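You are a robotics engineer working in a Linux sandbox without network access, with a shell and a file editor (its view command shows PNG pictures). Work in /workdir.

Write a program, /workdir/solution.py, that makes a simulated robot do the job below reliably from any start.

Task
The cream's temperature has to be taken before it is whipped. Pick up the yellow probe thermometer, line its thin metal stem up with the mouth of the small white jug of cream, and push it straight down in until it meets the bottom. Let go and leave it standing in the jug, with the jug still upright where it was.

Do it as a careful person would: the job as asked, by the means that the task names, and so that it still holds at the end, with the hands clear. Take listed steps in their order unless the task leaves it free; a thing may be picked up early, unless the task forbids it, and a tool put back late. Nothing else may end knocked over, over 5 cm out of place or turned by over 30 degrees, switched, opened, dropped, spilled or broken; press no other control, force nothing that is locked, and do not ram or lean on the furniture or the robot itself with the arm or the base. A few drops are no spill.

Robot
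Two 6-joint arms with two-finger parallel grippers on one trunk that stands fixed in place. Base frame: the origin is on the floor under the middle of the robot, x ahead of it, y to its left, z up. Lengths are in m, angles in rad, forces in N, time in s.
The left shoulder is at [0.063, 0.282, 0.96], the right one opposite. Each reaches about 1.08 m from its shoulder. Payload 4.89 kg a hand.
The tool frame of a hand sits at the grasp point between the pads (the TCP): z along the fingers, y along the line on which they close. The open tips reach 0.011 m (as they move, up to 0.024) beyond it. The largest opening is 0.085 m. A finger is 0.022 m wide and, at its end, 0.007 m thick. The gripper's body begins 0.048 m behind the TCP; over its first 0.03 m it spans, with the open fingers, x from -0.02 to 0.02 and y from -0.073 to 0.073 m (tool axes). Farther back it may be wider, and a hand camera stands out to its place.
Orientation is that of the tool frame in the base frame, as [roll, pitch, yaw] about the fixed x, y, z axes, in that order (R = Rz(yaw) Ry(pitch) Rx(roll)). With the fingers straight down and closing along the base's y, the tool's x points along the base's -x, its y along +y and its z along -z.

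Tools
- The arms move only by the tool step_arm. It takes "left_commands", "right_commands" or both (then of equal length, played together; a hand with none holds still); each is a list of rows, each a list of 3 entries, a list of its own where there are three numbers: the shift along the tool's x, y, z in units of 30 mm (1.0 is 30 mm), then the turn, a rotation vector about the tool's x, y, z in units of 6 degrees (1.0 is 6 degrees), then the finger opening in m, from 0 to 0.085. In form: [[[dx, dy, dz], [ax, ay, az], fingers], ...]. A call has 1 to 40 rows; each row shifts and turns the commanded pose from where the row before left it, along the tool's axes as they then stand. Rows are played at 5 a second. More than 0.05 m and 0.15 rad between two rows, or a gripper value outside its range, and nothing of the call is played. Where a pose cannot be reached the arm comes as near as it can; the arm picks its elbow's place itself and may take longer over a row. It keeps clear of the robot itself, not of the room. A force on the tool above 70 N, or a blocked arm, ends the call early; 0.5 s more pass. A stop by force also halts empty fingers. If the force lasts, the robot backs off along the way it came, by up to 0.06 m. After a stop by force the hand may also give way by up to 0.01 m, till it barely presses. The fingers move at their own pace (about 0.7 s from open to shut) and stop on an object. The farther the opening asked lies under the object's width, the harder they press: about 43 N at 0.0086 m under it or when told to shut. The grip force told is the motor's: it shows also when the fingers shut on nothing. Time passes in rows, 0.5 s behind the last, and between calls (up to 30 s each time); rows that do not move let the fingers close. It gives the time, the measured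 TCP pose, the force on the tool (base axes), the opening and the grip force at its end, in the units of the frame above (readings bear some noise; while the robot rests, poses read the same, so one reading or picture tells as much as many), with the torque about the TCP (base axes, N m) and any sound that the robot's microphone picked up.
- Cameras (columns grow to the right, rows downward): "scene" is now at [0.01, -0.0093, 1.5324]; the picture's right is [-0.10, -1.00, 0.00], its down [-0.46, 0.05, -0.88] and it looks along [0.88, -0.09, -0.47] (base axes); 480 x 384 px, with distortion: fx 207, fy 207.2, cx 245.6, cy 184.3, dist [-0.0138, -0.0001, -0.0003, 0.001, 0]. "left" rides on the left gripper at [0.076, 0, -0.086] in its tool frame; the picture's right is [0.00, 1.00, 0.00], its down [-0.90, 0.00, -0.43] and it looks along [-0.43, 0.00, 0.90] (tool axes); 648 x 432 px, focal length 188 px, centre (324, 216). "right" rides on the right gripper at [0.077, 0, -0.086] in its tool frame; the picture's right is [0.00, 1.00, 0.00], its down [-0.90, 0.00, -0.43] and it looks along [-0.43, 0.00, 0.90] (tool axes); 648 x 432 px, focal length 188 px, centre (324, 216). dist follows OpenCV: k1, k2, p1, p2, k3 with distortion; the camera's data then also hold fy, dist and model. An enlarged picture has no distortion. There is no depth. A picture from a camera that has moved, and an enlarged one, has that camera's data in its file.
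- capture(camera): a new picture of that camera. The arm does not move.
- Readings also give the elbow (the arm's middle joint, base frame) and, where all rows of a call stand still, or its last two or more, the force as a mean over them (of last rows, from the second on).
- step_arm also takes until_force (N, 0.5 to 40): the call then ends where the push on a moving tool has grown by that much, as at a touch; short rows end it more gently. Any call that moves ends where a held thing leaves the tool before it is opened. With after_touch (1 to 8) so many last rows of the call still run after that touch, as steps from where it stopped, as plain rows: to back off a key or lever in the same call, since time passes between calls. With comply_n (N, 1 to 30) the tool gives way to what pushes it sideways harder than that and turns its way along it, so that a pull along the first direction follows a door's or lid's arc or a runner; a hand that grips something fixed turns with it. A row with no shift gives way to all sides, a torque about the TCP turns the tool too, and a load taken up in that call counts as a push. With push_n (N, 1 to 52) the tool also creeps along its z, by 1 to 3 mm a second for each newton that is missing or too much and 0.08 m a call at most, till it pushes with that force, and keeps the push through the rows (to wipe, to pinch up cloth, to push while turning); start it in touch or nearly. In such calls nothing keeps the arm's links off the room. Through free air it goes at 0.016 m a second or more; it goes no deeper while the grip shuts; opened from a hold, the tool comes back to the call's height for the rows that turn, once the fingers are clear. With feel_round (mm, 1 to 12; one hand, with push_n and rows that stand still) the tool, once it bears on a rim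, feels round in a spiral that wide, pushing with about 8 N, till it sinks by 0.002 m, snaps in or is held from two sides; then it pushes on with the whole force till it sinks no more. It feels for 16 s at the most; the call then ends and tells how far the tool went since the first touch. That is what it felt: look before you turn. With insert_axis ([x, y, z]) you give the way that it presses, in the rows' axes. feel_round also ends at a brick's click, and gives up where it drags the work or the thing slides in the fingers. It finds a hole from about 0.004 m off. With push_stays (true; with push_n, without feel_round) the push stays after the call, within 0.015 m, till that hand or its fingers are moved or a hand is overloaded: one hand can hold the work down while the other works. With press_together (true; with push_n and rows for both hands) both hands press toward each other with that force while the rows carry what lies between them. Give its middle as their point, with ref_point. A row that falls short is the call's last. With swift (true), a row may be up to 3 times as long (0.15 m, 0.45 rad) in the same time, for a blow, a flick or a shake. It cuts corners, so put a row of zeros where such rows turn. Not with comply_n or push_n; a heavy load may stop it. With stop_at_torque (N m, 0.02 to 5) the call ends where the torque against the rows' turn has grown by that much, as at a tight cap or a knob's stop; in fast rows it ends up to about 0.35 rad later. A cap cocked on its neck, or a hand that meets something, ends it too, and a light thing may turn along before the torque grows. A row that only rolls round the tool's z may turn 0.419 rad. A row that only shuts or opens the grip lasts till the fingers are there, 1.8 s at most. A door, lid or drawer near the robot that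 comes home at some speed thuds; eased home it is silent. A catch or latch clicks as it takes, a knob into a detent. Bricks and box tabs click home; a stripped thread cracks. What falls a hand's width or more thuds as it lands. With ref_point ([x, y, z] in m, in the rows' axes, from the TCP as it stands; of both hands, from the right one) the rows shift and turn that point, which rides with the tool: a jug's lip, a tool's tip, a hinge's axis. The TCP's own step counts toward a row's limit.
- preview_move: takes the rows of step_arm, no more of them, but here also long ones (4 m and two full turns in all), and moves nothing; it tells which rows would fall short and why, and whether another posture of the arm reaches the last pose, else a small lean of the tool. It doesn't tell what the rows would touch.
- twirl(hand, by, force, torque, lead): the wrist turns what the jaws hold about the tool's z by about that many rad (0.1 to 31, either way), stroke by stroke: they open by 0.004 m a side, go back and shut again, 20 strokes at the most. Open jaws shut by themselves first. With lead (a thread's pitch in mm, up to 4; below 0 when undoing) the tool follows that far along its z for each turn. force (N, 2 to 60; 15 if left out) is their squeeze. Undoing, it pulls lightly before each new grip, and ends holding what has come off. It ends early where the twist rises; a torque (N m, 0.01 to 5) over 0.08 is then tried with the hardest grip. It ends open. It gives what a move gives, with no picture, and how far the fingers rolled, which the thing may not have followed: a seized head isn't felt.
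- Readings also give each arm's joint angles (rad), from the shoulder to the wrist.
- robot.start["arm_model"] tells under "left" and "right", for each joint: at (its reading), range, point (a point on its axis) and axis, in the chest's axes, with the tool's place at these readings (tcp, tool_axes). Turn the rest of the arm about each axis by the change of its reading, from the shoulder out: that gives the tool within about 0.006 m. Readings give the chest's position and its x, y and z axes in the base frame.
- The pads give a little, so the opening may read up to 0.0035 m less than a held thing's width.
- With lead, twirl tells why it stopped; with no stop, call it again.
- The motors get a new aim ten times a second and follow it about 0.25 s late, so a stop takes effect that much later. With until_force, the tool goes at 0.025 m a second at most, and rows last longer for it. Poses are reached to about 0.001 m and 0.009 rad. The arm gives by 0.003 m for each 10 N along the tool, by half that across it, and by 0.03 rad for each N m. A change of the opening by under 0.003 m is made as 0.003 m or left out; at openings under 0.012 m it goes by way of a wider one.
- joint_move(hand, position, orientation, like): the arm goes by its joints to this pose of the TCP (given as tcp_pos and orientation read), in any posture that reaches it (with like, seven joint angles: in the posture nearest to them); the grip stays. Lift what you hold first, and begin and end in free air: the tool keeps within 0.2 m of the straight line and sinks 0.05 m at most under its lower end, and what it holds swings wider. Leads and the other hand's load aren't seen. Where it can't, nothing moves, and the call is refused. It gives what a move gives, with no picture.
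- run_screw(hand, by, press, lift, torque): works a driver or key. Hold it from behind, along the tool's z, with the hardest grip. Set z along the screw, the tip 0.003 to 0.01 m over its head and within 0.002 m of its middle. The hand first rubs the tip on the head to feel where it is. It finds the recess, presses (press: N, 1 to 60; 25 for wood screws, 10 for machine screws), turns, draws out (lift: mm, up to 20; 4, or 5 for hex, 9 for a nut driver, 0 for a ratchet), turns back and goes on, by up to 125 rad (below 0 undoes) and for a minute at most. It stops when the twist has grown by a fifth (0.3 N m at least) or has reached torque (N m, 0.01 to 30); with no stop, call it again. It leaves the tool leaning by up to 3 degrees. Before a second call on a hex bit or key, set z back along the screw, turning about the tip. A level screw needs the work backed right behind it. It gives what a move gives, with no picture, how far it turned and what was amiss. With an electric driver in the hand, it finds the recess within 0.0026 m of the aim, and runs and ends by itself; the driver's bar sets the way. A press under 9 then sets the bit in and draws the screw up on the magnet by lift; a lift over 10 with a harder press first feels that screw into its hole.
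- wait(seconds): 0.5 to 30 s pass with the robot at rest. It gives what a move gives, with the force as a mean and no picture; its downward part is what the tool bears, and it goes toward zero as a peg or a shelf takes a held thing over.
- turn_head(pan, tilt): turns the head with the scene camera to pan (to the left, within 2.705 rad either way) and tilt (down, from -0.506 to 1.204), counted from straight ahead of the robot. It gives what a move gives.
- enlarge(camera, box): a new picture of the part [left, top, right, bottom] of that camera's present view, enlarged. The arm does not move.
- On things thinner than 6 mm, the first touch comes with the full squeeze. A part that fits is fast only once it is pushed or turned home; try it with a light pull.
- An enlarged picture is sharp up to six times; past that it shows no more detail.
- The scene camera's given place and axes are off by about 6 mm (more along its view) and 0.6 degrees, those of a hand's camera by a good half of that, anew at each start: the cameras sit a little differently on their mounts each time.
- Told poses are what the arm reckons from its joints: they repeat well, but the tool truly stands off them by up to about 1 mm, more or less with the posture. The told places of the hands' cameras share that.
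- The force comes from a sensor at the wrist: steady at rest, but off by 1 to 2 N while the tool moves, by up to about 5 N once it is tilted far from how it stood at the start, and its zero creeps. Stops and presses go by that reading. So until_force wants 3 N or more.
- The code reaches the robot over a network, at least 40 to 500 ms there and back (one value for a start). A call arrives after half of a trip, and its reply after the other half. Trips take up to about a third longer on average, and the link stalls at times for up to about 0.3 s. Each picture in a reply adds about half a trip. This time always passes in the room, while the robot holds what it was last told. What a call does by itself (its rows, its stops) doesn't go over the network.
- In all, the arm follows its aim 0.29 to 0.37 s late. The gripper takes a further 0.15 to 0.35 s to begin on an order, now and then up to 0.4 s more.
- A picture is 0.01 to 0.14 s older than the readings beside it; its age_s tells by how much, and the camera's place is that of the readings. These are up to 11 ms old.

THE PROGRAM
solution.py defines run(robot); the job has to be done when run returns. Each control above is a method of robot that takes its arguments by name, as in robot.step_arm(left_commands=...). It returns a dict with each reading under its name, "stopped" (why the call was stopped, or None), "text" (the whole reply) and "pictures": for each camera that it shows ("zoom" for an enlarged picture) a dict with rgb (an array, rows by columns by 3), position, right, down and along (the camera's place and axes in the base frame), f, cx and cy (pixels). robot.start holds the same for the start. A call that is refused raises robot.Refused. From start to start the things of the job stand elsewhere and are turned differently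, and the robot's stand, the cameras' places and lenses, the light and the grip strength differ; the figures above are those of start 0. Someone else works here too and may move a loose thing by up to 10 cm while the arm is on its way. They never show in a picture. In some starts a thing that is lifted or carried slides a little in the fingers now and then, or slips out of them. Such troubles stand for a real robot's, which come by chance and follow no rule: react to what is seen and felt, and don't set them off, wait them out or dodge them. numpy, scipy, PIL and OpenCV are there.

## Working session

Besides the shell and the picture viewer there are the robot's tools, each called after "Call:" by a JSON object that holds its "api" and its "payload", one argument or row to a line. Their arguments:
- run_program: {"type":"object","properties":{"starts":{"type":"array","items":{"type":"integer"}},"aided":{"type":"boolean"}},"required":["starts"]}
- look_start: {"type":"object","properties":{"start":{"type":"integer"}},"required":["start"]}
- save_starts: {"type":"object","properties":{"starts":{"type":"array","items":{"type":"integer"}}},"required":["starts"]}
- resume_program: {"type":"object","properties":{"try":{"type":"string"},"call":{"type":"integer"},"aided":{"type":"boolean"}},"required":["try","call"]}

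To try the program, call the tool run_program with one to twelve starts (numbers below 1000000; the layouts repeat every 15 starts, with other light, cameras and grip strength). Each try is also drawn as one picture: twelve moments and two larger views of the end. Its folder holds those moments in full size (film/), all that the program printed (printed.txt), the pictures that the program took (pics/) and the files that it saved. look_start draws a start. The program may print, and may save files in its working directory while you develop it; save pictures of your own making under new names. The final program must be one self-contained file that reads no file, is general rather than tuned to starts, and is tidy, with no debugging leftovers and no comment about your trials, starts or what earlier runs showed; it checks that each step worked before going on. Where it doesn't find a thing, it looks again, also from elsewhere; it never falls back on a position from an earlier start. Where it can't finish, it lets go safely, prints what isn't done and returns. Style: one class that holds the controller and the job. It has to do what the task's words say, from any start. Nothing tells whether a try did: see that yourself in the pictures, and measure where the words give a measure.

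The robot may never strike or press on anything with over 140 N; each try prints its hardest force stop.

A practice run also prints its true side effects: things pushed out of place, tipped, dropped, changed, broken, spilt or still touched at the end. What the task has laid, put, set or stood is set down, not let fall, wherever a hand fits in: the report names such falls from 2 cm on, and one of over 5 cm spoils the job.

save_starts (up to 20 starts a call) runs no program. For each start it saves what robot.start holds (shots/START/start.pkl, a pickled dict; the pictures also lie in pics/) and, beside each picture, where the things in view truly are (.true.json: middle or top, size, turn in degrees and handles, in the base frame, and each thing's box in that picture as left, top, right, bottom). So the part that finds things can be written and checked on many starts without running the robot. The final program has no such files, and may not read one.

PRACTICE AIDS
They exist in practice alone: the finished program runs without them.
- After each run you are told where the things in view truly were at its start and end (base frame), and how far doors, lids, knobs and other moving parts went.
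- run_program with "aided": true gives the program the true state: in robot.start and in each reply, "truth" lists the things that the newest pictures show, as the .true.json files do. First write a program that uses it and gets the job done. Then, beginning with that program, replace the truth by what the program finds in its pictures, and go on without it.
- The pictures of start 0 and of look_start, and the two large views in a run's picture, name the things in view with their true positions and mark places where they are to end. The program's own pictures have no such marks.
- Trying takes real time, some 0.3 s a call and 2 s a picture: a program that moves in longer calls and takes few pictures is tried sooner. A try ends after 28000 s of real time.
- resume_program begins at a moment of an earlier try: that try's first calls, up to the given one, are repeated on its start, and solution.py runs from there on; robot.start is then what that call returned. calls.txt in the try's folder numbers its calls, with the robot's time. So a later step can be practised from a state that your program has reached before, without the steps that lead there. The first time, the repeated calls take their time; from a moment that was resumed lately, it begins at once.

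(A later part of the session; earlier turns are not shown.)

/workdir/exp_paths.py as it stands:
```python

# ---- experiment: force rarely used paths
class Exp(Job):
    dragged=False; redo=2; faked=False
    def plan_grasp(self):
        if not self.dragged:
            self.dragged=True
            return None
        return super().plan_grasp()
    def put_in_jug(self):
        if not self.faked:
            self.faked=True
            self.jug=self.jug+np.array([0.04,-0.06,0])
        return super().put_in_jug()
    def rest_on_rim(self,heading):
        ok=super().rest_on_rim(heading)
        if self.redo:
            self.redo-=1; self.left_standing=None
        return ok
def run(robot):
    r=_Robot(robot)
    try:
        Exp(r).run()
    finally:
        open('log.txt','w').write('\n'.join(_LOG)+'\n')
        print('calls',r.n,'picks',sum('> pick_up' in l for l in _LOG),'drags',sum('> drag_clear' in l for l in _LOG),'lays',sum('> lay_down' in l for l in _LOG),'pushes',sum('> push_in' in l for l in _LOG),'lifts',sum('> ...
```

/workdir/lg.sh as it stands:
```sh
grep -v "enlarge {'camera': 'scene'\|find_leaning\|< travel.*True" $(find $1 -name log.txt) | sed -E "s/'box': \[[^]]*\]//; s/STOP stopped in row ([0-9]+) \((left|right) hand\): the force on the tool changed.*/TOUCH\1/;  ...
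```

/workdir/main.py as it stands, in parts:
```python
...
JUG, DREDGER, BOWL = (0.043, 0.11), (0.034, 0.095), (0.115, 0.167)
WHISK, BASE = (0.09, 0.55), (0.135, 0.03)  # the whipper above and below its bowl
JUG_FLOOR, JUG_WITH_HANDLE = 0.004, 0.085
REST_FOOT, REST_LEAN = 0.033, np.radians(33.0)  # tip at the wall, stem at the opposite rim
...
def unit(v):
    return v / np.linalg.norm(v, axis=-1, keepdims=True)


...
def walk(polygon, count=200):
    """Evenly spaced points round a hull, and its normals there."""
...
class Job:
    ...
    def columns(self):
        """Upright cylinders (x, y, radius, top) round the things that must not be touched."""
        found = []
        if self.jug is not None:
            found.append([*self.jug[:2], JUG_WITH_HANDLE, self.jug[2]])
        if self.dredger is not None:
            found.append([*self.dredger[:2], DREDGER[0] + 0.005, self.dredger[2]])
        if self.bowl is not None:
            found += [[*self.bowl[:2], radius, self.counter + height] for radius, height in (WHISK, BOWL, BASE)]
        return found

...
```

```bash
cd /workdir && cat ed.py && OMP_NUM_THREADS=1 python3 plan_test.py > pt_before.txt; python3 - <<'E'
s=open('main.py').read()
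s=s.replace('''WHISK, BASE = (0.09, 0.55), (0.135, 0.03)  # the whipper above and below its bowl
''','''HEAD, BASE = (0.09, 0.55), (0.135, 0.03)  # the whipper above and below its bowl
WHISK, WHISK_AHEAD = (0.065, 0.4), 0.07   # its raised whisk sticks out toward the robot
''')
s=s.replace('''            found += [[*self.bowl[:2], radius, self.counter + height] for radius, height in (WHISK, BOWL, BASE)]
''','''            found += [[*self.bowl[:2], radius, self.counter + height] for radius, height in (HEAD, BOWL, BASE)]
            found.append([*(self.bowl[:2] - WHISK_AHEAD * unit(self.bowl[:2])), WHISK[0], self.counter + WHISK[1]])
''')
open('main.py','w').write(s)
E
OMP_NUM_THREADS=1 python3 plan_test.py > pt_after.txt; cat pt_before.txt; echo; cat pt_after.txt; python3 whisk2.py | head -5
```

```text
class Ed:
    def __init__(s,f='main.py'): s.f=f;s.s=open(f).read()
    def between(s,a,b,new):
        assert s.s.count(a)==1,(s.s.count(a),a)
        i=s.s.index(a);j=s.s.index(b,i);s.s=s.s[:i]+new+s.s[j:]
    def rep(s,a,b):
        assert s.s.count(a)==1,(s.s.count(a),a)
        s.s=s.s.replace(a,b)
    def save(s): open(s.f,'w').write(s.s)
0 right tilt 5 along -0.031 way 1 ease 0.64 push 0.83 255 180 0.4
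1 right tilt -30 along 0.021 way -1 ease 0.55 RELAY 0.89 at [ 0.798 -0.2  ] 90 -> right tilt 12 along -0.023 way 1 True push 1.00 218 180 1.3
2 right tilt 5 along -0.021 way 1 ease 0.76 push 0.66 262 180 0.4
3 right tilt 5 along -0.008 way 1 ease 0.49 push 0.47 210 180 0.4
4 left tilt -25 along -0.028 way 1 ease 0.76 RELAY 1.02 at [ 0.798 -0.05 ] 75 -> right tilt 20 along -0.026 way 1 True push 1.05 218 90 1.4
5 left tilt 30 along 0.026 way 1 ease 0.40 RELAY 0.99 at [0.898 0.15 ] -60 -> left tilt 20 along -0.026 way 1 True push 1.05 120 90 1.5
6 right tilt 20 along -0.026 way 1 ease 1.00 push 1.05 218 90 0.4
7 left tilt -15 along 0.039 way 1 ease 0.78 RELAY 1.03 at [0.768 0.2  ] -90 -> left tilt 20 along -0.026 way 1 True push 1.05 150 90 1.2
8 left tilt 5 along -0.031 way 1 ease 0.51 push 0.72 225 180 0.4
9 right tilt 12 along -0.010 way 1 ease 0.75 push 0.80 240 180 0.4
10 left tilt 20 along -0.026 way 1 ease 1.00 push 1.05 128 90 0.4
11 right tilt -10 along 0.015 way 1 ease 1.00 RELAY 1.01 at [ 0.808 -0.05 ] -105 -> left tilt 30 along -0.029 way 1 True push 1.05 142 90 1.1
12 right tilt -30 along 0.044 way 1 ease 0.67 RELAY 0.92 at [ 0.768 -0.15 ] 90 -> right tilt 20 along -0.026 way 1 True push 1.05 210 90 1.3
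13 left tilt 20 along -0.036 way 1 ease 0.52 push 1.05 165 90 0.4
14 right tilt 0 along -0.012 way 1 ease 0.96 RELAY 0.85 at [ 0.818 -0.15 ] -45 -> left tilt 12 along -0.033 way 1 True push 0.95 172 90 1.3

0 right tilt 5 along -0.031 way 1 ease 0.64 push 0.83 255 180 0.6
1 right tilt -30 along 0.021 way -1 ease 0.55 RELAY 0.52 at [ 0.838 -0.1  ] -105 -> right tilt 5 along -0.021 way 1 True push 0.66 218 180 1.7
2 right tilt 5 along -0.021 way 1 ease 0.76 push 0.66 262 180 0.5
3 right tilt 5 along -0.008 way 1 ease 0.49 push 0.47 210 180 0.5
4 left tilt -25 along -0.028 way 1 ease 0.76 RELAY 1.01 at [ 0.798 -0.   ] 60 -> left tilt 20 along -0.026 way 1 True push 1.05 172 90 1.7
5 left tilt 30 along 0.026 way 1 ease 0.40 RELAY 0.99 at [0.898 0.15 ] -60 -> left tilt 20 along -0.026 way 1 True push 1.05 120 90 1.7
6 right tilt 20 along -0.026 way 1 ease 1.00 push 1.05 218 90 0.5
7 left tilt -15 along 0.039 way 1 ease 0.78 RELAY 1.03 at [0.768 0.2  ] -90 -> left tilt 20 along -0.026 way 1 True push 1.05 150 90 1.5
8 left tilt 5 along -0.031 way 1 ease 0.51 push 0.72 225 180 0.5
9 right tilt 12 along -0.010 way 1 ease 0.75 push 0.80 240 180 0.5
10 left tilt 20 along -0.026 way 1 ease 1.00 push 1.05 128 90 0.5
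11 right tilt -10 along 0.015 way 1 ease 0.86 RELAY 1.01 at [ 0.808 -0.   ] -105 -> left tilt 20 along -0.026 way 1 True push 1.05 135 90 1.4
12 right tilt -40 along 0.048 way -1 ease 0.68 RELAY 0.48 at [ 0.768 -0.15 ] 90 -> right tilt 5 along -0.021 way 1 True push 0.59 225 120 1.5
13 left tilt 20 along -0.036 way 1 ease 0.52 push 1.05 165 90 0.4
14 right tilt 0 along -0.012 way 1 ease 0.81 RELAY 0.85 at [ 0.818 -0.15 ] -45 -> left tilt 12 along -0.033 way 1 True push 0.95 172 90 1.2
look [ 0.126  0.669  1.049  1.979  1.523 -0.171] ease 0.33361958129010744 gap 0.06913847343904293 4 [ 0.708 -0.35   1.235]
pre [-0.045  0.555  1.366  2.044  1.344  2.085] ease 0.1903884499283795 gap 0.042917972617794356 4 [ 0.651 -0.458  1.187]
grasp [-0.021  0.651  1.41   2.189  1.347  2.109] ease -0.03073774522399597 gap 0.04608833036806238 4 [ 0.663 -0.445  1.114]
drag [0.028 0.738 1.244 2.121 1.354 2.159] ease -0.6034591414408674 gap 0.021646682791696473 4 [ 0.705 -0.414  1.118]
back [0.008 0.65  1.21  1.995 1.351 2.138] ease -0.5195073439896608 gap 0.010575259798993611 4 [ 0.693 -0.427  1.187]
```

```bash
cd /workdir && time OMP_NUM_THREADS=1 python3 cover.py nudge 12
```

```text
Counter({'direct': 90, 'roll0': 67, 'roll20': 13, 'drag direct': 5, 'roll10': 3, 'FAIL': 1, 'drag roll0': 1}) 1.1
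(1, 'FAIL', array([0.906, 0.084]), 184, array([ 0.1 , -0.06]), 0.6)
real	0m44.053s
user	1m24.641s
sys	0m0.166s
```

```bash
cd /workdir && cp main.py main_v9.py && cat main.py dbg.py exp_paths.py > solution.py && python3 -c "import solution"
```

```text
(no output)
```

Call:
{"api": "run_program", "payload": {
  "starts": [30,42],
  "aided": true
}}

```text
start 30: the program ran to its end; ended at 574 s after 299 calls; force stops 0; side effects: none; picture: runs/036_start30/film.png
truly, at the start (base frame, m): probe thermometer middle [0.811, -0.224, 0.882], turned -122.0 degrees; cream jug top [0.7, 0.273, 0.874], turned -122.0 degrees; jug of cream middle [0.712, 0.292, 0.925], turned -122.0 degrees; cream whipper whisk middle [0.801, -0.478, 1.192], turned to 0.0 degrees (shut 0.0, open 360.0)
truly, at the end (base frame, m): probe thermometer middle [0.683, 0.238, 0.983], turned 70.0 degrees; cream jug top [0.7, 0.274, 0.874], turned -122.0 degrees; cream whipper whisk middle [0.801, -0.478, 1.192], turned to 0.0 degrees (shut 0.0, open 360.0)
truly, parts that move: cream whipper whisk turns from 0 (shut) to 360 (open) degrees: 0 at the start, 0 to 0 on the way, 0 at the end; cream whipper head turns from 0 (shut) to 55 (open) degrees: 55 at the start, 55 to 55 on the way, 55 at the end
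Done: the thermometer stands on the bottom of the jug, resting against its rim.
calls 299 picks 9 drags 1 lays 2 pushes 3 lifts 2

start 42: the program ran to its end; ended at 359 s after 221 calls; force stops 0; side effects: none; picture: runs/036_start42/film.png
truly, at the start (base frame, m): probe thermometer middle [0.851, -0.276, 0.882], turned 158.0 degrees; cream jug top [0.86, 0.163, 0.874], turned -139.0 degrees; whipper bowl middle [0.843, -0.493, 0.969], turned -90.0 degrees; jug of cream middle [0.877, 0.178, 0.925], turned -139.0 degrees
truly, at the end (base frame, m): probe thermometer middle [0.825, 0.148, 0.982], turned 30.0 degrees; cream jug top [0.861, 0.166, 0.874], turned -140.0 degrees; cream whipper whisk middle [0.801, -0.478, 1.192], turned to -0.0 degrees (shut 0.0, open 360.0)
truly, parts that move: cream whipper whisk turns from 0 (shut) to 360 (open) degrees: 0 at the start, 0 to 0 on the way, -0 at the end; cream whipper head turns from 0 (shut) to 55 (open) degrees: 55 at the start, 55 to 55 on the way, 55 at the end
Done: the thermometer stands on the bottom of the jug, resting against its rim.
calls 221 picks 5 drags 2 lays 1 pushes 3 lifts 2
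```

```bash
cd /workdir && cat seq.sh; sh seq.sh runs/036_start30 runs/036_start42; grep -v "find_lying\|enlarge\|find_rim\|find_leaning\|capture" runs/036_start30/log.txt | cut -c1-190 | sed -n 20,260p
```

```text
for d in "$@"; do echo "== $d"; sh lg.sh $d 250 | grep "STOP\|< pick_up\|< push_in\|< line_up\|< rest_on\|< take_stock\|seen_grip  = None\|feel_counter  = False\|measure_grip  = False\|< lift_out\|< drag\|< lay" | sed 's/^ *//; s/ *([0-9.]*s) *//; s/  = /=/; s/< //; s/#.*STOP.*left the tool.*/SLIP/; s/ *$//' | cut -c1-50 | tr '\n' '|' ; echo; done
== runs/036_start30
take_stock=False|drag_clear=None|take_stock=False|SLIP|pick_up=False|take_stock=False|seen_grip=None|pick_up=True|seen_grip=None|lay_down=None|take_stock=False|SLIP|pick_up=False|take_stock=False|seen_grip=None|pick_up=True|seen_grip=None|lay_down=None|take_stock=False|SLIP|pick_up=False|take_stock=False|pick_up=True|line_up=2.7489|push_in=True|rest_on_rim=None|take_stock=False|lift_out=True|pick_up=True|line_up=2.8798|push_in=True|rest_on_rim=None|take_stock=False|measure_grip=False  grip P[0.0188 -0.0000 0.0163|x|pick_up=False|take_stock=False|lift_out=True|pick_up=True|line_up=2.7489|push_in=True|rest_on_rim=None|take_stock=True|
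== runs/036_start42
take_stock=False|drag_clear=None|drag_clear=None|take_stock=False|pick_up=True|lay_down=None|take_stock=False|SLIP|pick_up=False|take_stock=False|pick_up=True|line_up=3.6652|push_in=True|rest_on_rim=None|take_stock=False|lift_out=True|pick_up=True|line_up=2.3562|push_in=True|rest_on_rim=None|take_stock=False|lift_out=True|pick_up=True|line_up=2.0944|push_in=True|rest_on_rim=None|take_stock=True|
  #20 t=35.9 right 20 rows -> [ 0.7722 -0.2275  0.9683] F[0.2 0.  0.3] op 0.0553 
  < travel (right, P[0.7723 -0.2276 0.9677|x 0.525 0.851 0.000|z 0.29 -0.18 -0.94]) = True  
  < stem_sign  = -0.8639  
  #22 t=37.5 right 1 rows -> [ 0.7755 -0.2294  0.959 ] F[-0.1 -0.6  0.2] op 0.0553 
  #23 t=40.5 right 10 rows -> [ 0.7917 -0.2385  0.9055] F[-0.2  0.1  0.4] op 0.0553 
  #24 t=42.5 right 10 rows -> [ 0.7922 -0.2397  0.9001] F[ 0.1 -0.3  0.8] op 0.0553 STOP stopped in row 6 (right hand): the force on the tool changed by as much as was asked; the 
  #25 t=43.5 right 1 rows -> [ 0.7934 -0.2398  0.901 ] F[ 0.2 -0.1  0.3] op 0.0553 
  < feel_counter  = True  
  #27 t=46.5 right 3 rows -> [ 0.7934 -0.2398  0.901 ] F[ 0.3 -0.1  0.3] op 0.0038 
  #28 t=49.6 right 11 rows -> [ 0.829  -0.2049  0.9023] F[-0.1 -0.3  0.2] op 0.0038 
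  #29 t=51.5 right 3 rows -> [ 0.8289 -0.2049  0.9021] F[ 0.  -0.4  0.5] op 0.0280 
  #30 t=53.7 right 3 rows -> [ 0.8289 -0.2049  0.9022] F[-0.1 -0.5  0.4] op 0.0339 
  #31 t=55.6 right 3 rows -> [ 0.8289 -0.2049  0.9021] F[-0.1 -0.4  0.2] op 0.0549 
  #32 t=57.9 right 7 rows -> [ 0.8078 -0.1914  0.9678] F[ 0.4 -0.6  0. ] op 0.0549 
< drag_clear  = None  
> take_stock ()
  #33 t=64.3 right 26 rows -> [ 0.3796 -0.4298  1.1995] F[0.3 0.1 0.2] op 0.0847 
  < travel (right, P[0.3800 -0.4300 1.2000|x -1.000 0.000 0.000|z -0.00 -0.00 -1.00]) = True  
  < stem_sign  = -0.5925  
  > measure_probe ()
    #40 t=74.3 right 26 rows -> [ 0.8794 -0.1403  1.0282] F[-0.6 -0.2  0.3] op 0.0847 
    < travel (right, P[0.8795 -0.1397 1.0276|x -0.966 0.018 -0.259|z 0.26 -0.00 -0.97]) = True  
    < stem_sign  = -1.2960  
  < measure_probe  = None  
< take_stock  = False (1.9s) 
< plan_grasp  = (right, P[-0.0120 -0.0000 0.0135|x 1.000 0.000 0.000|z 0.00 0.00 -1.00], False)  
> pick_up (right, P[-0.0120 -0.0000 0.0135|x 1.000 0.000 0.000|z 0.00 0.00 -1.00], False)
  #42 t=79.4 right 14 rows -> [ 0.8755 -0.1432  0.9656] F[ 0.4 -0.1  0.3] op 0.0549 
  < travel (right, P[0.8749 -0.1439 0.9655|x -0.530 -0.848 0.000|z -0.00 0.00 -1.00]) = True  
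  < stem_sign  = -1.4974  
  #44 t=81.0 right 1 rows -> [ 0.8765 -0.1411  0.9551] F[ 0.4 -0.1  0.2] op 0.0549 
  #45 t=84.1 right 10 rows -> [ 0.8768 -0.14    0.9001] F[0.2 0.2 0.5] op 0.0549 
  #46 t=86.6 right 11 rows -> [ 0.877  -0.1402  0.8901] F[ 0.6 -0.1  1. ] op 0.0549 STOP stopped in row 8 (right hand): the force on the tool changed by as much as was asked; the 
  #47 t=87.9 right 2 rows -> [ 0.877  -0.14    0.8955] F[0.  0.  0.4] op 0.0549 
  < feel_counter  = True  
  #49 t=90.6 right 3 rows -> [ 0.8758 -0.1399  0.8951] F[-0.2  0.   0.5] op 0.0241 
  #50 t=92.5 right 6 rows -> [ 0.8764 -0.1401  0.9605] F[0.2 0.  0.6] op 0.0000 STOP stopped in row 6 (right hand): the held thing left the tool; the commanded pose is now the
  #51 t=94.8 right 3 rows -> [ 0.8765 -0.1402  0.9605] F[0.3 0.1 0.4] op 0.0549 
  < check_grip  = False  grip None
< pick_up  = False  
> take_stock ()
  #52 t=101.1 right 26 rows -> [ 0.3798 -0.4296  1.1997] F[0.4 0.1 0.2] op 0.0847 
  < travel (right, P[0.3800 -0.4300 1.2000|x -1.000 0.000 0.000|z -0.00 -0.00 -1.00]) = True  
  < stem_sign  = -0.5342  
  > measure_probe ()
    #59 t=110.8 right 25 rows -> [ 0.8754 -0.1347  1.027 ] F[-0.6 -0.4 -0.4] op 0.0847 
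    < travel (right, P[0.8745 -0.1340 1.0276|x -0.966 0.010 -0.259|z 0.26 -0.00 -0.97]) = True  
    < stem_sign  = -1.4883  
  < measure_probe  = None  
< take_stock  = False (1.8s) 
< plan_grasp  = (right, P[-0.0120 -0.0000 0.0135|x 1.000 0.000 0.000|z 0.00 0.00 -1.00], False)  
> pick_up (right, P[-0.0120 -0.0000 0.0135|x 1.000 0.000 0.000|z 0.00 0.00 -1.00], False)
  #61 t=115.1 right 9 rows -> [ 0.8671 -0.1342  0.9649] F[ 0.1 -0.2  0.1] op 0.0549 
  < travel (right, P[0.8678 -0.1348 0.9655|x -0.810 -0.587 0.000|z -0.00 0.00 -1.00]) = True  
  < stem_sign  = -0.9922  
  #63 t=116.8 right 1 rows -> [ 0.8689 -0.1328  0.9562] F[ 0.  -0.1  0.6] op 0.0549 
  #64 t=119.8 right 10 rows -> [ 0.8688 -0.1331  0.9002] F[ 0.1 -0.4  0.3] op 0.0549 
  #65 t=122.1 right 11 rows -> [ 0.8689 -0.1331  0.8902] F[ 0.1 -0.3  0.8] op 0.0549 STOP stopped in row 8 (right hand): the force on the tool changed by as much as was asked; the 
  #66 t=123.4 right 2 rows -> [ 0.8689 -0.1329  0.8954] F[-0.1 -0.2  0.1] op 0.0549 
  < feel_counter  = True  
  #68 t=126.0 right 3 rows -> [ 0.8689 -0.1329  0.8954] F[-0.2 -0.5  0.1] op 0.0241 
  #69 t=128.1 right 6 rows -> [ 0.869  -0.1328  0.9653] F[ 0.2  0.  -0.7] op 0.0241 
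  < seen_grip  = None  
  < check_grip  = True  grip P[-0.0121 0.0000 0.0134|x 1.000 0.000 -0.002|z -0.00 -0.00 -1.00]
< pick_up  = True  
> lay_down (((0.7323, left, P[0.0299 -0.0000 0.0170|x 0.996 -0.000 0.087|z 0.09 0.00 -1.00]), (0.6001, left, P[0.0199 -0.0000 0.0162|x 0.996 -0.000 0.087|z 0.09 0.00 -1.00]), (0.3241, left, 
  #70 t=131.7 right 9 rows -> [ 0.8149 -0.0613  0.9667] F[-0.2 -0.3 -0.7] op 0.0241 
  < travel (right, P[0.8154 -0.0617 0.9654|x -0.259 -0.966 -0.002|z 0.00 0.00 -1.00]) = True  
  < seen_grip  = None  
  < check_grip  = True  grip P[-0.0121 0.0000 0.0134|x 1.000 0.000 -0.002|z -0.00 -0.00 -1.00]
  #71 t=133.4 right 4 rows -> [ 0.8155 -0.0626  0.9296] F[ 0.   0.3 -0.6] op 0.0241 
  > set_down ()
    #72 t=138.2 right 30 rows -> [ 0.8159 -0.062   0.8958] F[0.  0.2 0. ] op 0.0241 STOP stopped in row 20 (right hand): the force on the tool changed by as much as was asked; the
    #73 t=140.1 right 3 rows -> [ 0.8159 -0.062   0.8959] F[-0.1 -0.2  0.3] op 0.0280 
    #74 t=141.9 right 3 rows -> [ 0.8159 -0.062   0.8959] F[-0.2  0.1  0. ] op 0.0339 
    #75 t=143.8 right 3 rows -> [ 0.8159 -0.062   0.8959] F[-0.1 -0.1  0.2] op 0.0549 
    #76 t=146.3 right 8 rows -> [ 0.8157 -0.0619  0.9659] F[0.2 0.1 0.1] op 0.0549 
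  < set_down  = None  
< lay_down  = None  
> take_stock ()
  #77 t=152.8 right 26 rows -> [ 0.3815 -0.431   1.2019] F[ 0.2 -0.1 -0.2] op 0.0847 
  < travel (right, P[0.3800 -0.4300 1.2000|x -1.000 0.000 0.000|z -0.00 -0.00 -1.00]) = True  
  < stem_sign  = -0.7684  
  > measure_probe ()
    #84 t=162.7 right 25 rows -> [ 0.8169 -0.0579  1.0266] F[-1.  -1.  -0.4] op 0.0847 
    < travel (right, P[0.8173 -0.0580 1.0276|x -0.871 -0.417 -0.259|z 0.23 0.11 -0.97]) = True  
    < stem_sign  = -1.3686  
  < measure_probe  = None  
< take_stock  = False (2.2s) 
< plan_grasp  = (left, P[0.0153 -0.0000 0.0325|x 0.766 -0.000 0.643|z 0.64 0.00 -0.77], True)  
> pick_up (left, P[0.0153 -0.0000 0.0325|x 0.766 -0.000 0.643|z 0.64 0.00 -0.77], True)
  #86 t=170.0 right 25 rows -> [ 0.3793 -0.4293  1.1978] F[ 0.1 -0.1  0.1] op 0.0847 
  < travel (right, P[0.3800 -0.4300 1.2000|x -1.000 0.000 0.000|z -0.00 -0.00 -1.00]) = True  
  #87 t=177.0 left 29 rows -> [0.8402 0.0227 0.9515] F[ 0.5 -1.  -3.7] op 0.0553 
  < travel (left, P[0.8394 0.0222 0.9507|x -0.201 -0.739 0.643|z -0.17 -0.62 -0.77]) = True  
  < stem_sign  = -1.0727  
  #89 t=178.7 left 1 rows -> [0.84   0.0153 0.9425] F[ 0.2 -0.2 -4.3] op 0.0553 
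  #90 t=181.8 left 10 rows -> [ 0.8326 -0.0192  0.9007] F[ 0.5 -0.5 -3.8] op 0.0553 
  #91 t=184.1 left 10 rows -> [ 0.8323 -0.0206  0.8924] F[ 0.5 -0.9 -2.9] op 0.0553 STOP stopped in row 7 (left hand): the force on the tool changed by as much as was asked; the c
  #92 t=185.4 left 2 rows -> [ 0.8313 -0.0222  0.8978] F[-0.1 -0.9 -3.5] op 0.0553 
  < feel_counter  = True  
  #94 t=187.9 left 3 rows -> [ 0.8313 -0.0225  0.8978] F[-0.2 -0.8 -3.9] op 0.0241 
  < seen_grip  = P[0.0137 -0.0041 0.0312|x 0.776 -0.000 0.631|z 0.63 -0.00 -0.78]  
  < measure_grip  = True  grip P[0.0144 0.0000 0.0330|x 0.762 0.000 0.647|z 0.65 -0.00 -0.76]
  #97 t=191.3 left 6 rows -> [ 0.8307 -0.0227  0.9679] F[ 0.2 -0.6 -4.3] op 0.0000 STOP stopped in row 6 (left hand): the held thing left the tool; the commanded pose is now the 
  #98 t=193.4 left 3 rows -> [ 0.8307 -0.0227  0.9678] F[ 0.2 -0.7 -4.5] op 0.0553 
  #99 t=195.9 left 8 rows -> [0.8422 0.0213 1.0212] F[ 0.7 -0.6 -4. ] op 0.0553 
  < check_grip  = False  grip None
< pick_up  = False (1.3s) 
> take_stock ()
  #100 t=202.3 left 27 rows -> [0.3789 0.4293 1.2007] F[0.1 0.6 0.3] op 0.0851 
  < travel (left, P[0.3800 0.4300 1.2000|x -1.000 0.000 0.000|z -0.00 -0.00 -1.00]) = True  
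  < stem_sign  = -0.6384  
  > measure_probe ()
    #107 t=212.3 right 26 rows -> [ 0.8426 -0.0552  1.0271] F[-1.1  0.  -0.2] op 0.0847 
    < travel (right, P[0.8432 -0.0549 1.0276|x -0.875 -0.408 -0.259|z 0.23 0.11 -0.97]) = True  
    < stem_sign  = -1.1905  
  < measure_probe  = None  
< take_stock  = False (1.9s) 
< plan_grasp  = (right, P[-0.0120 -0.0000 0.0135|x 1.000 0.000 0.000|z 0.00 0.00 -1.00], False) (0.7s) 
> pick_up (right, P[-0.0120 -0.0000 0.0135|x 1.000 0.000 0.000|z 0.00 0.00 -1.00], False)
  #109 t=216.7 right 9 rows -> [ 0.8396 -0.0597  0.9657] F[-0.4  0.2  0.2] op 0.0549 
  < travel (right, P[0.8393 -0.0596 0.9655|x -0.502 -0.865 0.000|z -0.00 0.00 -1.00]) = True  
  < stem_sign  = -1.4518  
  #111 t=218.3 right 1 rows -> [ 0.8389 -0.0573  0.9555] F[-0.1 -0.3  0.3] op 0.0549 
  #112 t=221.4 right 10 rows -> [ 0.8389 -0.0571  0.9005] F[-0.2 -0.5  0.3] op 0.0549 
  #113 t=223.9 right 11 rows -> [ 0.8387 -0.0571  0.8903] F[-1.  -0.2  1.2] op 0.0549 STOP stopped in row 9 (right hand): the force on the tool changed by as much as was asked; the 
  #114 t=225.2 right 2 rows -> [ 0.8387 -0.0574  0.8954] F[-0.5  0.   0.2] op 0.0549 
  < feel_counter  = True  
  #116 t=227.7 right 3 rows -> [ 0.8386 -0.0575  0.8954] F[-0.7 -0.2  0.1] op 0.0241 
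  #117 t=229.8 right 6 rows -> [ 0.8381 -0.0572  0.966 ] F[ 0.  -0.1 -0.7] op 0.0241 
  < seen_grip  = None  
  < check_grip  = True  grip P[-0.0122 0.0000 0.0135|x 1.000 0.000 -0.007|z -0.01 -0.00 -1.00]
< pick_up  = True  
> lay_down (((0.7323, left, P[0.0299 -0.0000 0.0170|x 0.996 -0.000 0.087|z 0.09 0.00 -1.00]), (0.6001, left, P[0.0199 -0.0000 0.0162|x 0.996 -0.000 0.087|z 0.09 0.00 -1.00]), (0.3241, left, 
  #118 t=232.7 right 5 rows -> [ 0.816  -0.0615  0.9649] F[ 0.2  0.2 -0.3] op 0.0241 
  < travel (right, P[0.8154 -0.0619 0.9654|x -0.259 -0.966 -0.007|z 0.00 0.01 -1.00]) = True  
  < seen_grip  = None  
  < check_grip  = True  grip P[-0.0122 0.0000 0.0135|x 1.000 0.000 -0.007|z -0.01 -0.00 -1.00]
  #119 t=234.2 right 3 rows -> [ 0.8156 -0.0619  0.9305] F[-0.3 -0.1 -0.6] op 0.0241 
  > set_down ()
    #120 t=238.9 right 31 rows -> [ 0.8159 -0.0617  0.897 ] F[ 0.   0.1 -0.2] op 0.0241 STOP stopped in row 20 (right hand): the force on the tool changed by as much as was asked; the
    #121 t=240.8 right 3 rows -> [ 0.8159 -0.0615  0.897 ] F[-0.2  0.   0.1] op 0.0280 
    #122 t=242.7 right 3 rows -> [ 0.8159 -0.0615  0.8971] F[-0.2  0.   0.3] op 0.0339 
    #123 t=244.6 right 3 rows -> [ 0.8159 -0.0615  0.897 ] F[-0.3  0.   0.2] op 0.0549 
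    #124 t=246.9 right 7 rows -> [ 0.8153 -0.0627  0.9669] F[-0.4  0.  -0.2] op 0.0549 
  < set_down  = None  
< lay_down  = None  
> take_stock ()
  #125 t=253.3 right 26 rows -> [ 0.3812 -0.432   1.2   ] F[-0.3 -0.1  0.1] op 0.0847 
  < travel (right, P[0.3800 -0.4300 1.2000|x -1.000 0.000 0.000|z -0.00 -0.00 -1.00]) = True  
  < stem_sign  = -0.8303  
  > measure_probe ()
    #132 t=263.3 right 25 rows -> [ 0.8182 -0.0585  1.0271] F[-1.  -0.3 -0.4] op 0.0847 
    < travel (right, P[0.8172 -0.0577 1.0276|x -0.871 -0.417 -0.259|z 0.23 0.11 -0.97]) = True  
    < stem_sign  = -1.3518  
  < measure_probe  = None  
< take_stock  = False (2.2s) 
< plan_grasp  = (left, P[0.0153 -0.0000 0.0325|x 0.766 -0.000 0.643|z 0.64 0.00 -0.77], True)  
> pick_up (left, P[0.0153 -0.0000 0.0325|x 0.766 -0.000 0.643|z 0.64 0.00 -0.77], True)
  #134 t=270.6 right 25 rows -> [ 0.3808 -0.431   1.2001] F[0.4 0.1 0.2] op 0.0847 
  < travel (right, P[0.3800 -0.4300 1.2000|x -1.000 0.000 0.000|z -0.00 -0.00 -1.00]) = True  
  #135 t=277.2 left 27 rows -> [0.84   0.0233 0.9505] F[-0.4 -0.5 -3.8] op 0.0553 
  < travel (left, P[0.8402 0.0232 0.9507|x -0.205 -0.738 0.643|z -0.17 -0.62 -0.77]) = True  
  < stem_sign  = -1.0344  
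  #137 t=278.9 left 1 rows -> [0.8405 0.0161 0.9438] F[-0.1 -0.6 -3.5] op 0.0553 
  #138 t=282.0 left 10 rows -> [ 0.8319 -0.0177  0.9011] F[-0.4 -0.5 -4.2] op 0.0553 
  #139 t=284.3 left 11 rows -> [ 0.8319 -0.0197  0.8925] F[-0.5 -0.7 -3.3] op 0.0553 STOP stopped in row 8 (left hand): the force on the tool changed by as much as was asked; the c
  #140 t=285.6 left 2 rows -> [ 0.8306 -0.0207  0.8978] F[-0.8 -1.  -4.3] op 0.0553 
  < feel_counter  = True  
  #142 t=288.4 left 3 rows -> [ 0.8306 -0.0205  0.898 ] F[ 0.1 -0.6 -4. ] op 0.0241 
  < seen_grip  = P[0.0147 -0.0040 0.0318|x 0.776 0.000 0.630|z 0.63 0.00 -0.78]  
  < measure_grip  = True  grip P[0.0151 -0.0000 0.0335|x 0.766 0.000 0.643|z 0.64 0.00 -0.77]
  #145 t=291.0 left 6 rows -> [ 0.8305 -0.0206  0.9451] F[-0.3 -0.5 -4.2] op 0.0000 STOP stopped in row 5 (left hand): the held thing left the tool; the commanded pose is now the 
  #146 t=293.3 left 3 rows -> [ 0.8307 -0.0206  0.9451] F[ 0.2 -0.4 -4.3] op 0.0549 
  #147 t=295.6 left 7 rows -> [0.8421 0.023  0.9988] F[-0.3 -0.7 -3.4] op 0.0549 
  < check_grip  = False  grip None
< pick_up  = False (1.2s) 
> take_stock ()
  #148 t=302.3 left 28 rows -> [0.3799 0.4294 1.2008] F[-0.1  0.6 -0.4] op 0.0847 
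  < travel (left, P[0.3800 0.4300 1.2000|x -1.000 0.000 0.000|z -0.00 -0.00 -1.00]) = True  
  < stem_sign  = -0.6866  
  > measure_probe ()
    #155 t=312.3 right 25 rows -> [ 0.8219 -0.0579  1.0275] F[-0.5 -0.4 -0.7] op 0.0847 
    < travel (right, P[0.8211 -0.0575 1.0276|x -0.872 -0.415 -0.259|z 0.23 0.11 -0.97]) = True  
    < stem_sign  = -1.4006  
  < measure_probe  = None  
< take_stock  = False (2.0s) 
< plan_grasp  = (left, P[0.0153 -0.0000 0.0325|x 0.766 -0.000 0.643|z 0.64 0.00 -0.77], True)  
> pick_up (left, P[0.0153 -0.0000 0.0325|x 0.766 -0.000 0.643|z 0.64 0.00 -0.77], True)
  #157 t=319.6 right 25 rows -> [ 0.3789 -0.4286  1.1999] F[0.1 0.2 0.1] op 0.0847 
  < travel (right, P[0.3800 -0.4300 1.2000|x -1.000 0.000 0.000|z -0.00 -0.00 -1.00]) = True  
  #158 t=326.2 left 27 rows -> [0.8425 0.0224 0.9514] F[-0.4 -0.4 -4.1] op 0.0549 
  < travel (left, P[0.8432 0.0232 0.9507|x -0.197 -0.740 0.643|z -0.17 -0.62 -0.77]) = True  
  < stem_sign  = -1.0336  
  #160 t=327.8 left 1 rows -> [0.8444 0.0156 0.9428] F[-0.2 -0.7 -4. ] op 0.0549 
  #161 t=330.8 left 10 rows -> [ 0.8345 -0.0179  0.9004] F[ 0.  -0.4 -3.5] op 0.0549 
  #162 t=333.1 left 10 rows -> [ 0.835  -0.0196  0.8925] F[ 0.2 -0.3 -3.6] op 0.0549 STOP stopped in row 7 (left hand): the force on the tool changed by as much as was asked; the c
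  #163 t=334.4 left 2 rows -> [ 0.8339 -0.0215  0.8973] F[ 0.5 -0.5 -4.9] op 0.0549 
  < feel_counter  = True  
  #165 t=337.0 left 3 rows -> [ 0.8341 -0.0215  0.8976] F[ 0.8 -0.4 -4.3] op 0.0241 
  < seen_grip  = P[0.0146 -0.0045 0.0312|x 0.782 0.000 0.623|z 0.62 0.01 -0.78]  
  < measure_grip  = True  grip P[0.0154 -0.0000 0.0330|x 0.771 -0.000 0.637|z 0.64 0.01 -0.77]
  #168 t=340.2 left 6 rows -> [ 0.834  -0.0205  0.9679] F[ 0.2 -0.5 -4.9] op 0.0241 
  < seen_grip  = P[0.0152 0.0000 0.0332|x 0.775 0.000 0.632|z 0.63 0.01 -0.77]  
  < check_grip  = True  grip P[0.0154 -0.0000 0.0330|x 0.771 -0.000 0.637|z 0.64 0.01 -0.77]
< pick_up  = True (1.5s) 
> line_up ()
  #172 t=349.2 left 31 rows -> [0.7306 0.2159 1.2387] F[-0.7 -0.9 -1.5] op 0.0241 
  < travel (left, P[0.7305 0.2172 1.2379|x -0.454 0.447 -0.771|z 0.55 -0.54 -0.64]) = True  
  < seen_grip  = P[0.0127 0.0001 0.0437|x 0.688 -0.001 0.726|z 0.73 0.01 -0.69]  
  < check_grip  = True  grip P[0.0127 0.0001 0.0437|x 0.688 -0.001 0.726|z 0.73 0.01 -0.69]
  #176 t=353.3 left 7 rows -> [0.6825 0.2746 1.2458] F[-0.7 -0.3 -0.5] op 0.0241 
  < travel (left, P[0.6833 0.2743 1.2455|x -0.672 0.273 -0.688|z 0.64 -0.26 -0.73]) = True  
  < seen_grip  = P[0.0123 0.0001 0.0439|x 0.696 -0.001 0.718|z 0.72 0.01 -0.70]  
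  < check_grip  = True  grip P[0.0127 0.0001 0.0437|x 0.688 -0.001 0.726|z 0.73 0.01 -0.69]
< line_up  = 2.7489 (1.5s) 
> push_in ()
  #180 t=360.6 left 16 rows -> [0.6837 0.275  1.124 ] F[-0.8  0.6  0. ] op 0.0241 
  #181 t=363.5 left 14 rows -> [0.6824 0.275  1.1112] F[-1.2  0.3  0.9] op 0.0241 STOP stopped in row 10 (left hand): the force on the tool changed by as much as was asked; the 
  < seen_grip  = P[0.0132 0.0001 0.0434|x 0.680 -0.001 0.733|z 0.73 0.01 -0.68]  
  < check_grip  = True  grip P[0.0127 0.0001 0.0437|x 0.688 -0.001 0.726|z 0.73 0.01 -0.69]
  #185 t=367.1 left 6 rows -> [0.6828 0.2751 1.1112] F[-1.3  0.5  1. ] op 0.0241 
< push_in  = True  
> rest_on_rim (2.7489)
  #186 t=368.3 left 1 rows -> [0.6812 0.2707 1.1112] F[-0.8  0.6  0.8] op 0.0241 
  #187 t=373.8 left 23 rows -> [0.6455 0.1905 1.0733] F[-1.8  1.3  2.8] op 0.0241 
  #188 t=375.7 left 3 rows -> [0.6455 0.1896 1.0729] F[-2.2  0.9  2.8] op 0.0280 
  #189 t=377.6 left 3 rows -> [0.6455 0.1895 1.0729] F[-2.5  0.7  3.3] op 0.0339 
  #190 t=379.7 left 3 rows -> [0.6455 0.1895 1.0729] F[-1.9  0.7  3.1] op 0.0553 
  #191 t=382.0 left 7 rows -> [0.5899 0.1821 1.115 ] F[-1.3  0.4  2.4] op 0.0553 
< rest_on_rim  = None  
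> take_stock ()
  #192 t=386.3 left 15 rows -> [0.3808 0.4315 1.1996] F[-0.1  0.5 -0.6] op 0.0851 
  < travel (left, P[0.3800 0.4300 1.2000|x -1.000 0.000 0.000|z -0.00 -0.00 -1.00]) = True  
  > measure_probe ()
    #199 t=394.8 left 18 rows -> [0.7065 0.1802 1.177 ] F[-0.2  0.4  0.1] op 0.0851 
    < travel (left, P[0.7065 0.1811 1.1786|x -0.938 0.347 -0.000|z 0.00 -0.00 -1.00]) = True  
  < measure_probe  = None (0.7s) 
< take_stock  = False (2.4s) 
< plan_grasp  = (left, P[0.0188 -0.0000 0.0167|x 0.940 -0.000 0.342|z 0.34 0.00 -0.94], True)  
```

```bash
cd /workdir && awk 'length>120{print FILENAME": "FNR}' main.py; python3 -m pyflakes main.py 2>&1 | head; python3 - <<'E'
import ast,re
s=open('main.py').read();t=ast.parse(s)
names=[n.name for n in ast.walk(t) if isinstance(n,ast.FunctionDef)]
for n in t.body:
    if isinstance(n,ast.Assign):
        for x in ast.walk(n.targets[0]):
            if isinstance(x,ast.Name): names.append(x.id)
for n in names:
    if len(re.findall(r'\b'+n+r'\b',s))<2: print('unused',n)
for a in set(re.findall(r'self\.(\w+)',s)):
    if len(re.findall(r'\b'+a+r'\b',s))<2: print('unused attr',a)
print([l for l in s.split('\n') if 'open(' in l or 'truth' in l or 'print(' in l])
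E
cp main.py solution.py; md5sum solution.py main.py
```

```text
python3.13: No module named pyflakes
unused __init__
['            print("Done: the thermometer stands on the bottom of the jug, resting against its rim.")', '            print(f"Not done: the thermometer was not left standing in the jug as asked ({trouble}).")']
75ecb7c4eb3e1bc7cf26db0f78227ca2  solution.py
75ecb7c4eb3e1bc7cf26db0f78227ca2  main.py
```

Call:
{"api": "run_program", "payload": {
  "starts": [405,406,407,408,409,410,411,412,413,414,417,419]
}}

```text
start 405: the program ran to its end; ended at 82 s after 56 calls; force stops 0; side effects: none; picture: runs/037_start405/film.png
truly, at the start (base frame, m): probe thermometer middle [0.812, -0.224, 0.882], turned -122.0 degrees; cream jug top [0.7, 0.273, 0.874], turned -122.0 degrees; jug of cream middle [0.712, 0.292, 0.925], turned -122.0 degrees
truly, at the end (base frame, m): probe thermometer middle [0.721, 0.307, 0.982], turned -121.0 degrees; cream jug top [0.7, 0.273, 0.874], turned -122.0 degrees; cream whipper whisk middle [0.801, -0.478, 1.192], turned to 0.0 degrees (shut 0.0, open 360.0)
truly, parts that move: cream whipper whisk turns from 0 (shut) to 360 (open) degrees: 0 at the start, 0 to 0 on the way, 0 at the end
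Done: the thermometer stands on the bottom of the jug, resting against its rim.

start 406: the program ran to its end; ended at 138 s after 81 calls; force stops 0; side effects: none; picture: runs/037_start406/film.png
truly, at the start (base frame, m): probe thermometer middle [0.902, 0.005, 0.882], turned 175.0 degrees; cream jug top [0.801, 0.14, 0.874], turned 137.0 degrees; jug of cream middle [0.818, 0.124, 0.925], turned 137.0 degrees; cream whipper whisk middle [0.851, -0.478, 1.192], turned to 0.0 degrees (shut 0.0, open 360.0)
truly, at the end (base frame, m): probe thermometer middle [0.818, 0.174, 0.983], turned -120.0 degrees; cream jug top [0.8, 0.138, 0.874], turned 137.0 degrees
truly, parts that move: cream whipper whisk turns from 0 (shut) to 360 (open) degrees: 0 at the start, 0 to 0 on the way, 0 at the end
Done: the thermometer stands on the bottom of the jug, resting against its rim.

start 407: the program ran to its end; ended at 86 s after 56 calls; force stops 0; side effects: none; picture: runs/037_start407/film.png
truly, at the start (base frame, m): probe thermometer middle [0.761, -0.113, 0.882], turned -125.0 degrees; cream jug top [0.704, 0.249, 0.874], turned 147.0 degrees; jug of cream middle [0.723, 0.236, 0.925], turned 147.0 degrees; cream whipper whisk middle [0.751, -0.528, 1.192], turned to 0.0 degrees (shut 0.0, open 360.0)
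truly, at the end (base frame, m): probe thermometer middle [0.727, 0.283, 0.982], turned -126.0 degrees; cream jug top [0.704, 0.249, 0.874], turned 146.0 degrees; cream whipper whisk middle [0.751, -0.528, 1.192], turned to 0.0 degrees (shut 0.0, open 360.0)
truly, parts that move: cream whipper whisk turns from 0 (shut) to 360 (open) degrees: 0 at the start, 0 to 0 on the way, 0 at the end
Done: the thermometer stands on the bottom of the jug, resting against its rim.

start 408: the program ran to its end; ended at 147 s after 92 calls; force stops 0; side effects: none; picture: runs/037_start408/film.png
truly, at the start (base frame, m): probe thermometer middle [0.755, -0.072, 0.882], turned -86.0 degrees; cream jug top [0.865, 0.125, 0.874], turned -107.0 degrees; jug of cream middle [0.872, 0.147, 0.925], turned -107.0 degrees
truly, at the end (base frame, m): probe thermometer middle [0.899, 0.12, 0.982], turned 173.0 degrees; cream jug top [0.859, 0.125, 0.874], turned -106.0 degrees
Done: the thermometer stands on the bottom of the jug, resting against its rim.

start 409: the program ran to its end; ended at 247 s after 129 calls; force stops 0; side effects: none; picture: runs/037_start409/film.png
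truly, at the start (base frame, m): probe thermometer middle [0.857, 0.043, 0.882], turned 108.0 degrees; cream jug top [0.799, 0.291, 0.874], turned 28.0 degrees; jug of cream middle [0.779, 0.28, 0.925], turned 28.0 degrees; cream whipper whisk middle [0.751, -0.478, 1.192], turned to 0.0 degrees (shut 0.0, open 360.0)
truly, at the end (base frame, m): probe thermometer middle [0.825, 0.262, 0.983], turned 135.0 degrees; cream jug top [0.798, 0.292, 0.874], turned 28.0 degrees; cream whipper whisk middle [0.751, -0.478, 1.192], turned to 0.0 degrees (shut 0.0, open 360.0)
truly, parts that move: cream whipper whisk turns from 0 (shut) to 360 (open) degrees: 0 at the start, 0 to 0 on the way, 0 at the end
Done: the thermometer stands on the bottom of the jug, resting against its rim.

start 410: the program ran to its end; ended at 176 s after 97 calls; force stops 0; side effects: none; picture: runs/037_start410/film.png
truly, at the start (base frame, m): probe thermometer middle [0.945, -0.091, 0.882], turned -63.0 degrees; jug of cream middle [0.756, 0.008, 0.925], turned -131.0 degrees
truly, at the end (base frame, m): probe thermometer middle [0.775, 0.005, 0.982], turned -158.0 degrees; cream jug top [0.738, -0.011, 0.874], turned -131.0 degrees
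truly, parts that move: cream whipper whisk turns from 0 (shut) to 360 (open) degrees: 0 at the start, 0 to 0 on the way, 0 at the end; cream whipper head turns from 0 (shut) to 55 (open) degrees: 55 at the start, 55 to 55 on the way, 55 at the end
Done: the thermometer stands on the bottom of the jug, resting against its rim.

start 411: the program ran to its end; ended at 246 s after 131 calls; force stops 0; side effects: none; picture: runs/037_start411/film.png
truly, at the start (base frame, m): probe thermometer middle [0.935, -0.229, 0.882], turned -57.0 degrees; cream jug top [0.786, 0.258, 0.874], turned -134.0 degrees; jug of cream middle [0.802, 0.275, 0.925], turned -134.0 degrees
truly, at the end (base frame, m): probe thermometer middle [0.77, 0.222, 0.982], turned 69.0 degrees; cream jug top [0.786, 0.259, 0.874], turned -133.0 degrees
truly, parts that move: cream whipper whisk turns from 0 (shut) to 360 (open) degrees: 0 at the start, 0 to 0 on the way, 0 at the end; cream whipper head turns from 0 (shut) to 55 (open) degrees: 55 at the start, 55 to 55 on the way, 55 at the end
Done: the thermometer stands on the bottom of the jug, resting against its rim.

start 412: the program ran to its end; ended at 133 s after 81 calls; force stops 0; side effects: none; picture: runs/037_start412/film.png
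truly, at the start (base frame, m): probe thermometer middle [0.79, 0.155, 0.882], turned -115.0 degrees; cream jug top [0.966, 0.21, 0.874], turned -52.0 degrees; cream whipper whisk middle [0.801, -0.428, 1.192], turned to 0.0 degrees (shut 0.0, open 360.0)
truly, at the end (base frame, m): probe thermometer middle [0.947, 0.176, 0.982], turned 60.0 degrees; cream jug top [0.967, 0.211, 0.874], turned -52.0 degrees; cream whipper whisk middle [0.801, -0.428, 1.192], turned to 0.0 degrees (shut 0.0, open 360.0)
truly, parts that move: cream whipper whisk turns from 0 (shut) to 360 (open) degrees: 0 at the start, 0 to 0 on the way, 0 at the end
Done: the thermometer stands on the bottom of the jug, resting against its rim.

start 413: the program ran to its end; ended at 185 s after 102 calls; force stops 0; side effects: none; picture: runs/037_start413/film.png
truly, at the start (base frame, m): probe thermometer middle [0.788, 0.184, 0.882], turned 132.0 degrees; cream jug top [0.958, 0.396, 0.874], turned -26.0 degrees
truly, at the end (base frame, m): probe thermometer middle [0.967, 0.359, 0.983], turned 108.0 degrees; cream jug top [0.958, 0.397, 0.874], turned -26.0 degrees
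Done: the thermometer stands on the bottom of the jug, resting against its rim.

start 414: the program ran to its end; ended at 107 s after 56 calls; force stops 0; side effects: none; picture: runs/037_start414/film.png
truly, at the start (base frame, m): probe thermometer middle [0.857, -0.195, 0.882], turned -40.0 degrees; cream jug top [0.773, 0.039, 0.874], turned 93.0 degrees; jug of cream middle [0.774, 0.016, 0.925], turned 93.0 degrees; whipper bowl middle [0.843, -0.443, 0.969], turned -90.0 degrees
truly, at the end (base frame, m): probe thermometer middle [0.797, 0.069, 0.982], turned -127.0 degrees; cream jug top [0.772, 0.038, 0.874], turned 93.0 degrees; cream whipper whisk middle [0.801, -0.428, 1.192], turned to 0.0 degrees (shut 0.0, open 360.0)
truly, parts that move: cream whipper whisk turns from 0 (shut) to 360 (open) degrees: 0 at the start, 0 to 0 on the way, 0 at the end; cream whipper head turns from 0 (shut) to 55 (open) degrees: 55 at the start, 55 to 55 on the way, 55 at the end
Done: the thermometer stands on the bottom of the jug, resting against its rim.

start 417: the program ran to its end; ended at 160 s after 86 calls; force stops 0; side effects: none; picture: runs/037_start417/film.png
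truly, at the start (base frame, m): probe thermometer middle [0.851, -0.276, 0.882], turned 158.0 degrees; cream jug top [0.86, 0.163, 0.874], turned -139.0 degrees; cream whipper whisk middle [0.801, -0.478, 1.192], turned to 0.0 degrees (shut 0.0, open 360.0)
truly, at the end (base frame, m): probe thermometer middle [0.898, 0.154, 0.982], turned 166.0 degrees; cream jug top [0.859, 0.163, 0.874], turned -139.0 degrees; cream whipper whisk middle [0.801, -0.478, 1.192], turned to 0.0 degrees (shut 0.0, open 360.0)
truly, parts that move: cream whipper whisk turns from 0 (shut) to 360 (open) degrees: 0 at the start, 0 to 0 on the way, 0 at the end; cream whipper head turns from 0 (shut) to 55 (open) degrees: 55 at the start, 55 to 55 on the way, 55 at the end
Done: the thermometer stands on the bottom of the jug, resting against its rim.

start 419: the program ran to its end; ended at 199 s after 91 calls; force stops 0; side effects: none; picture: runs/037_start419/film.png
truly, at the start (base frame, m): probe thermometer middle [0.84, -0.276, 0.882], turned 17.0 degrees
truly, at the end (base frame, m): probe thermometer middle [1.087, 0.259, 0.983], turned 83.0 degrees; cream jug top [1.091, 0.299, 0.874], turned 161.0 degrees
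truly, parts that move: cream whipper whisk turns from 0 (shut) to 360 (open) degrees: 0 at the start, 0 to 0 on the way, 0 at the end; cream whipper head turns from 0 (shut) to 55 (open) degrees: 55 at the start, 55 to 55 on the way, 55 at the end
Done: the thermometer stands on the bottom of the jug, resting against its rim.
```

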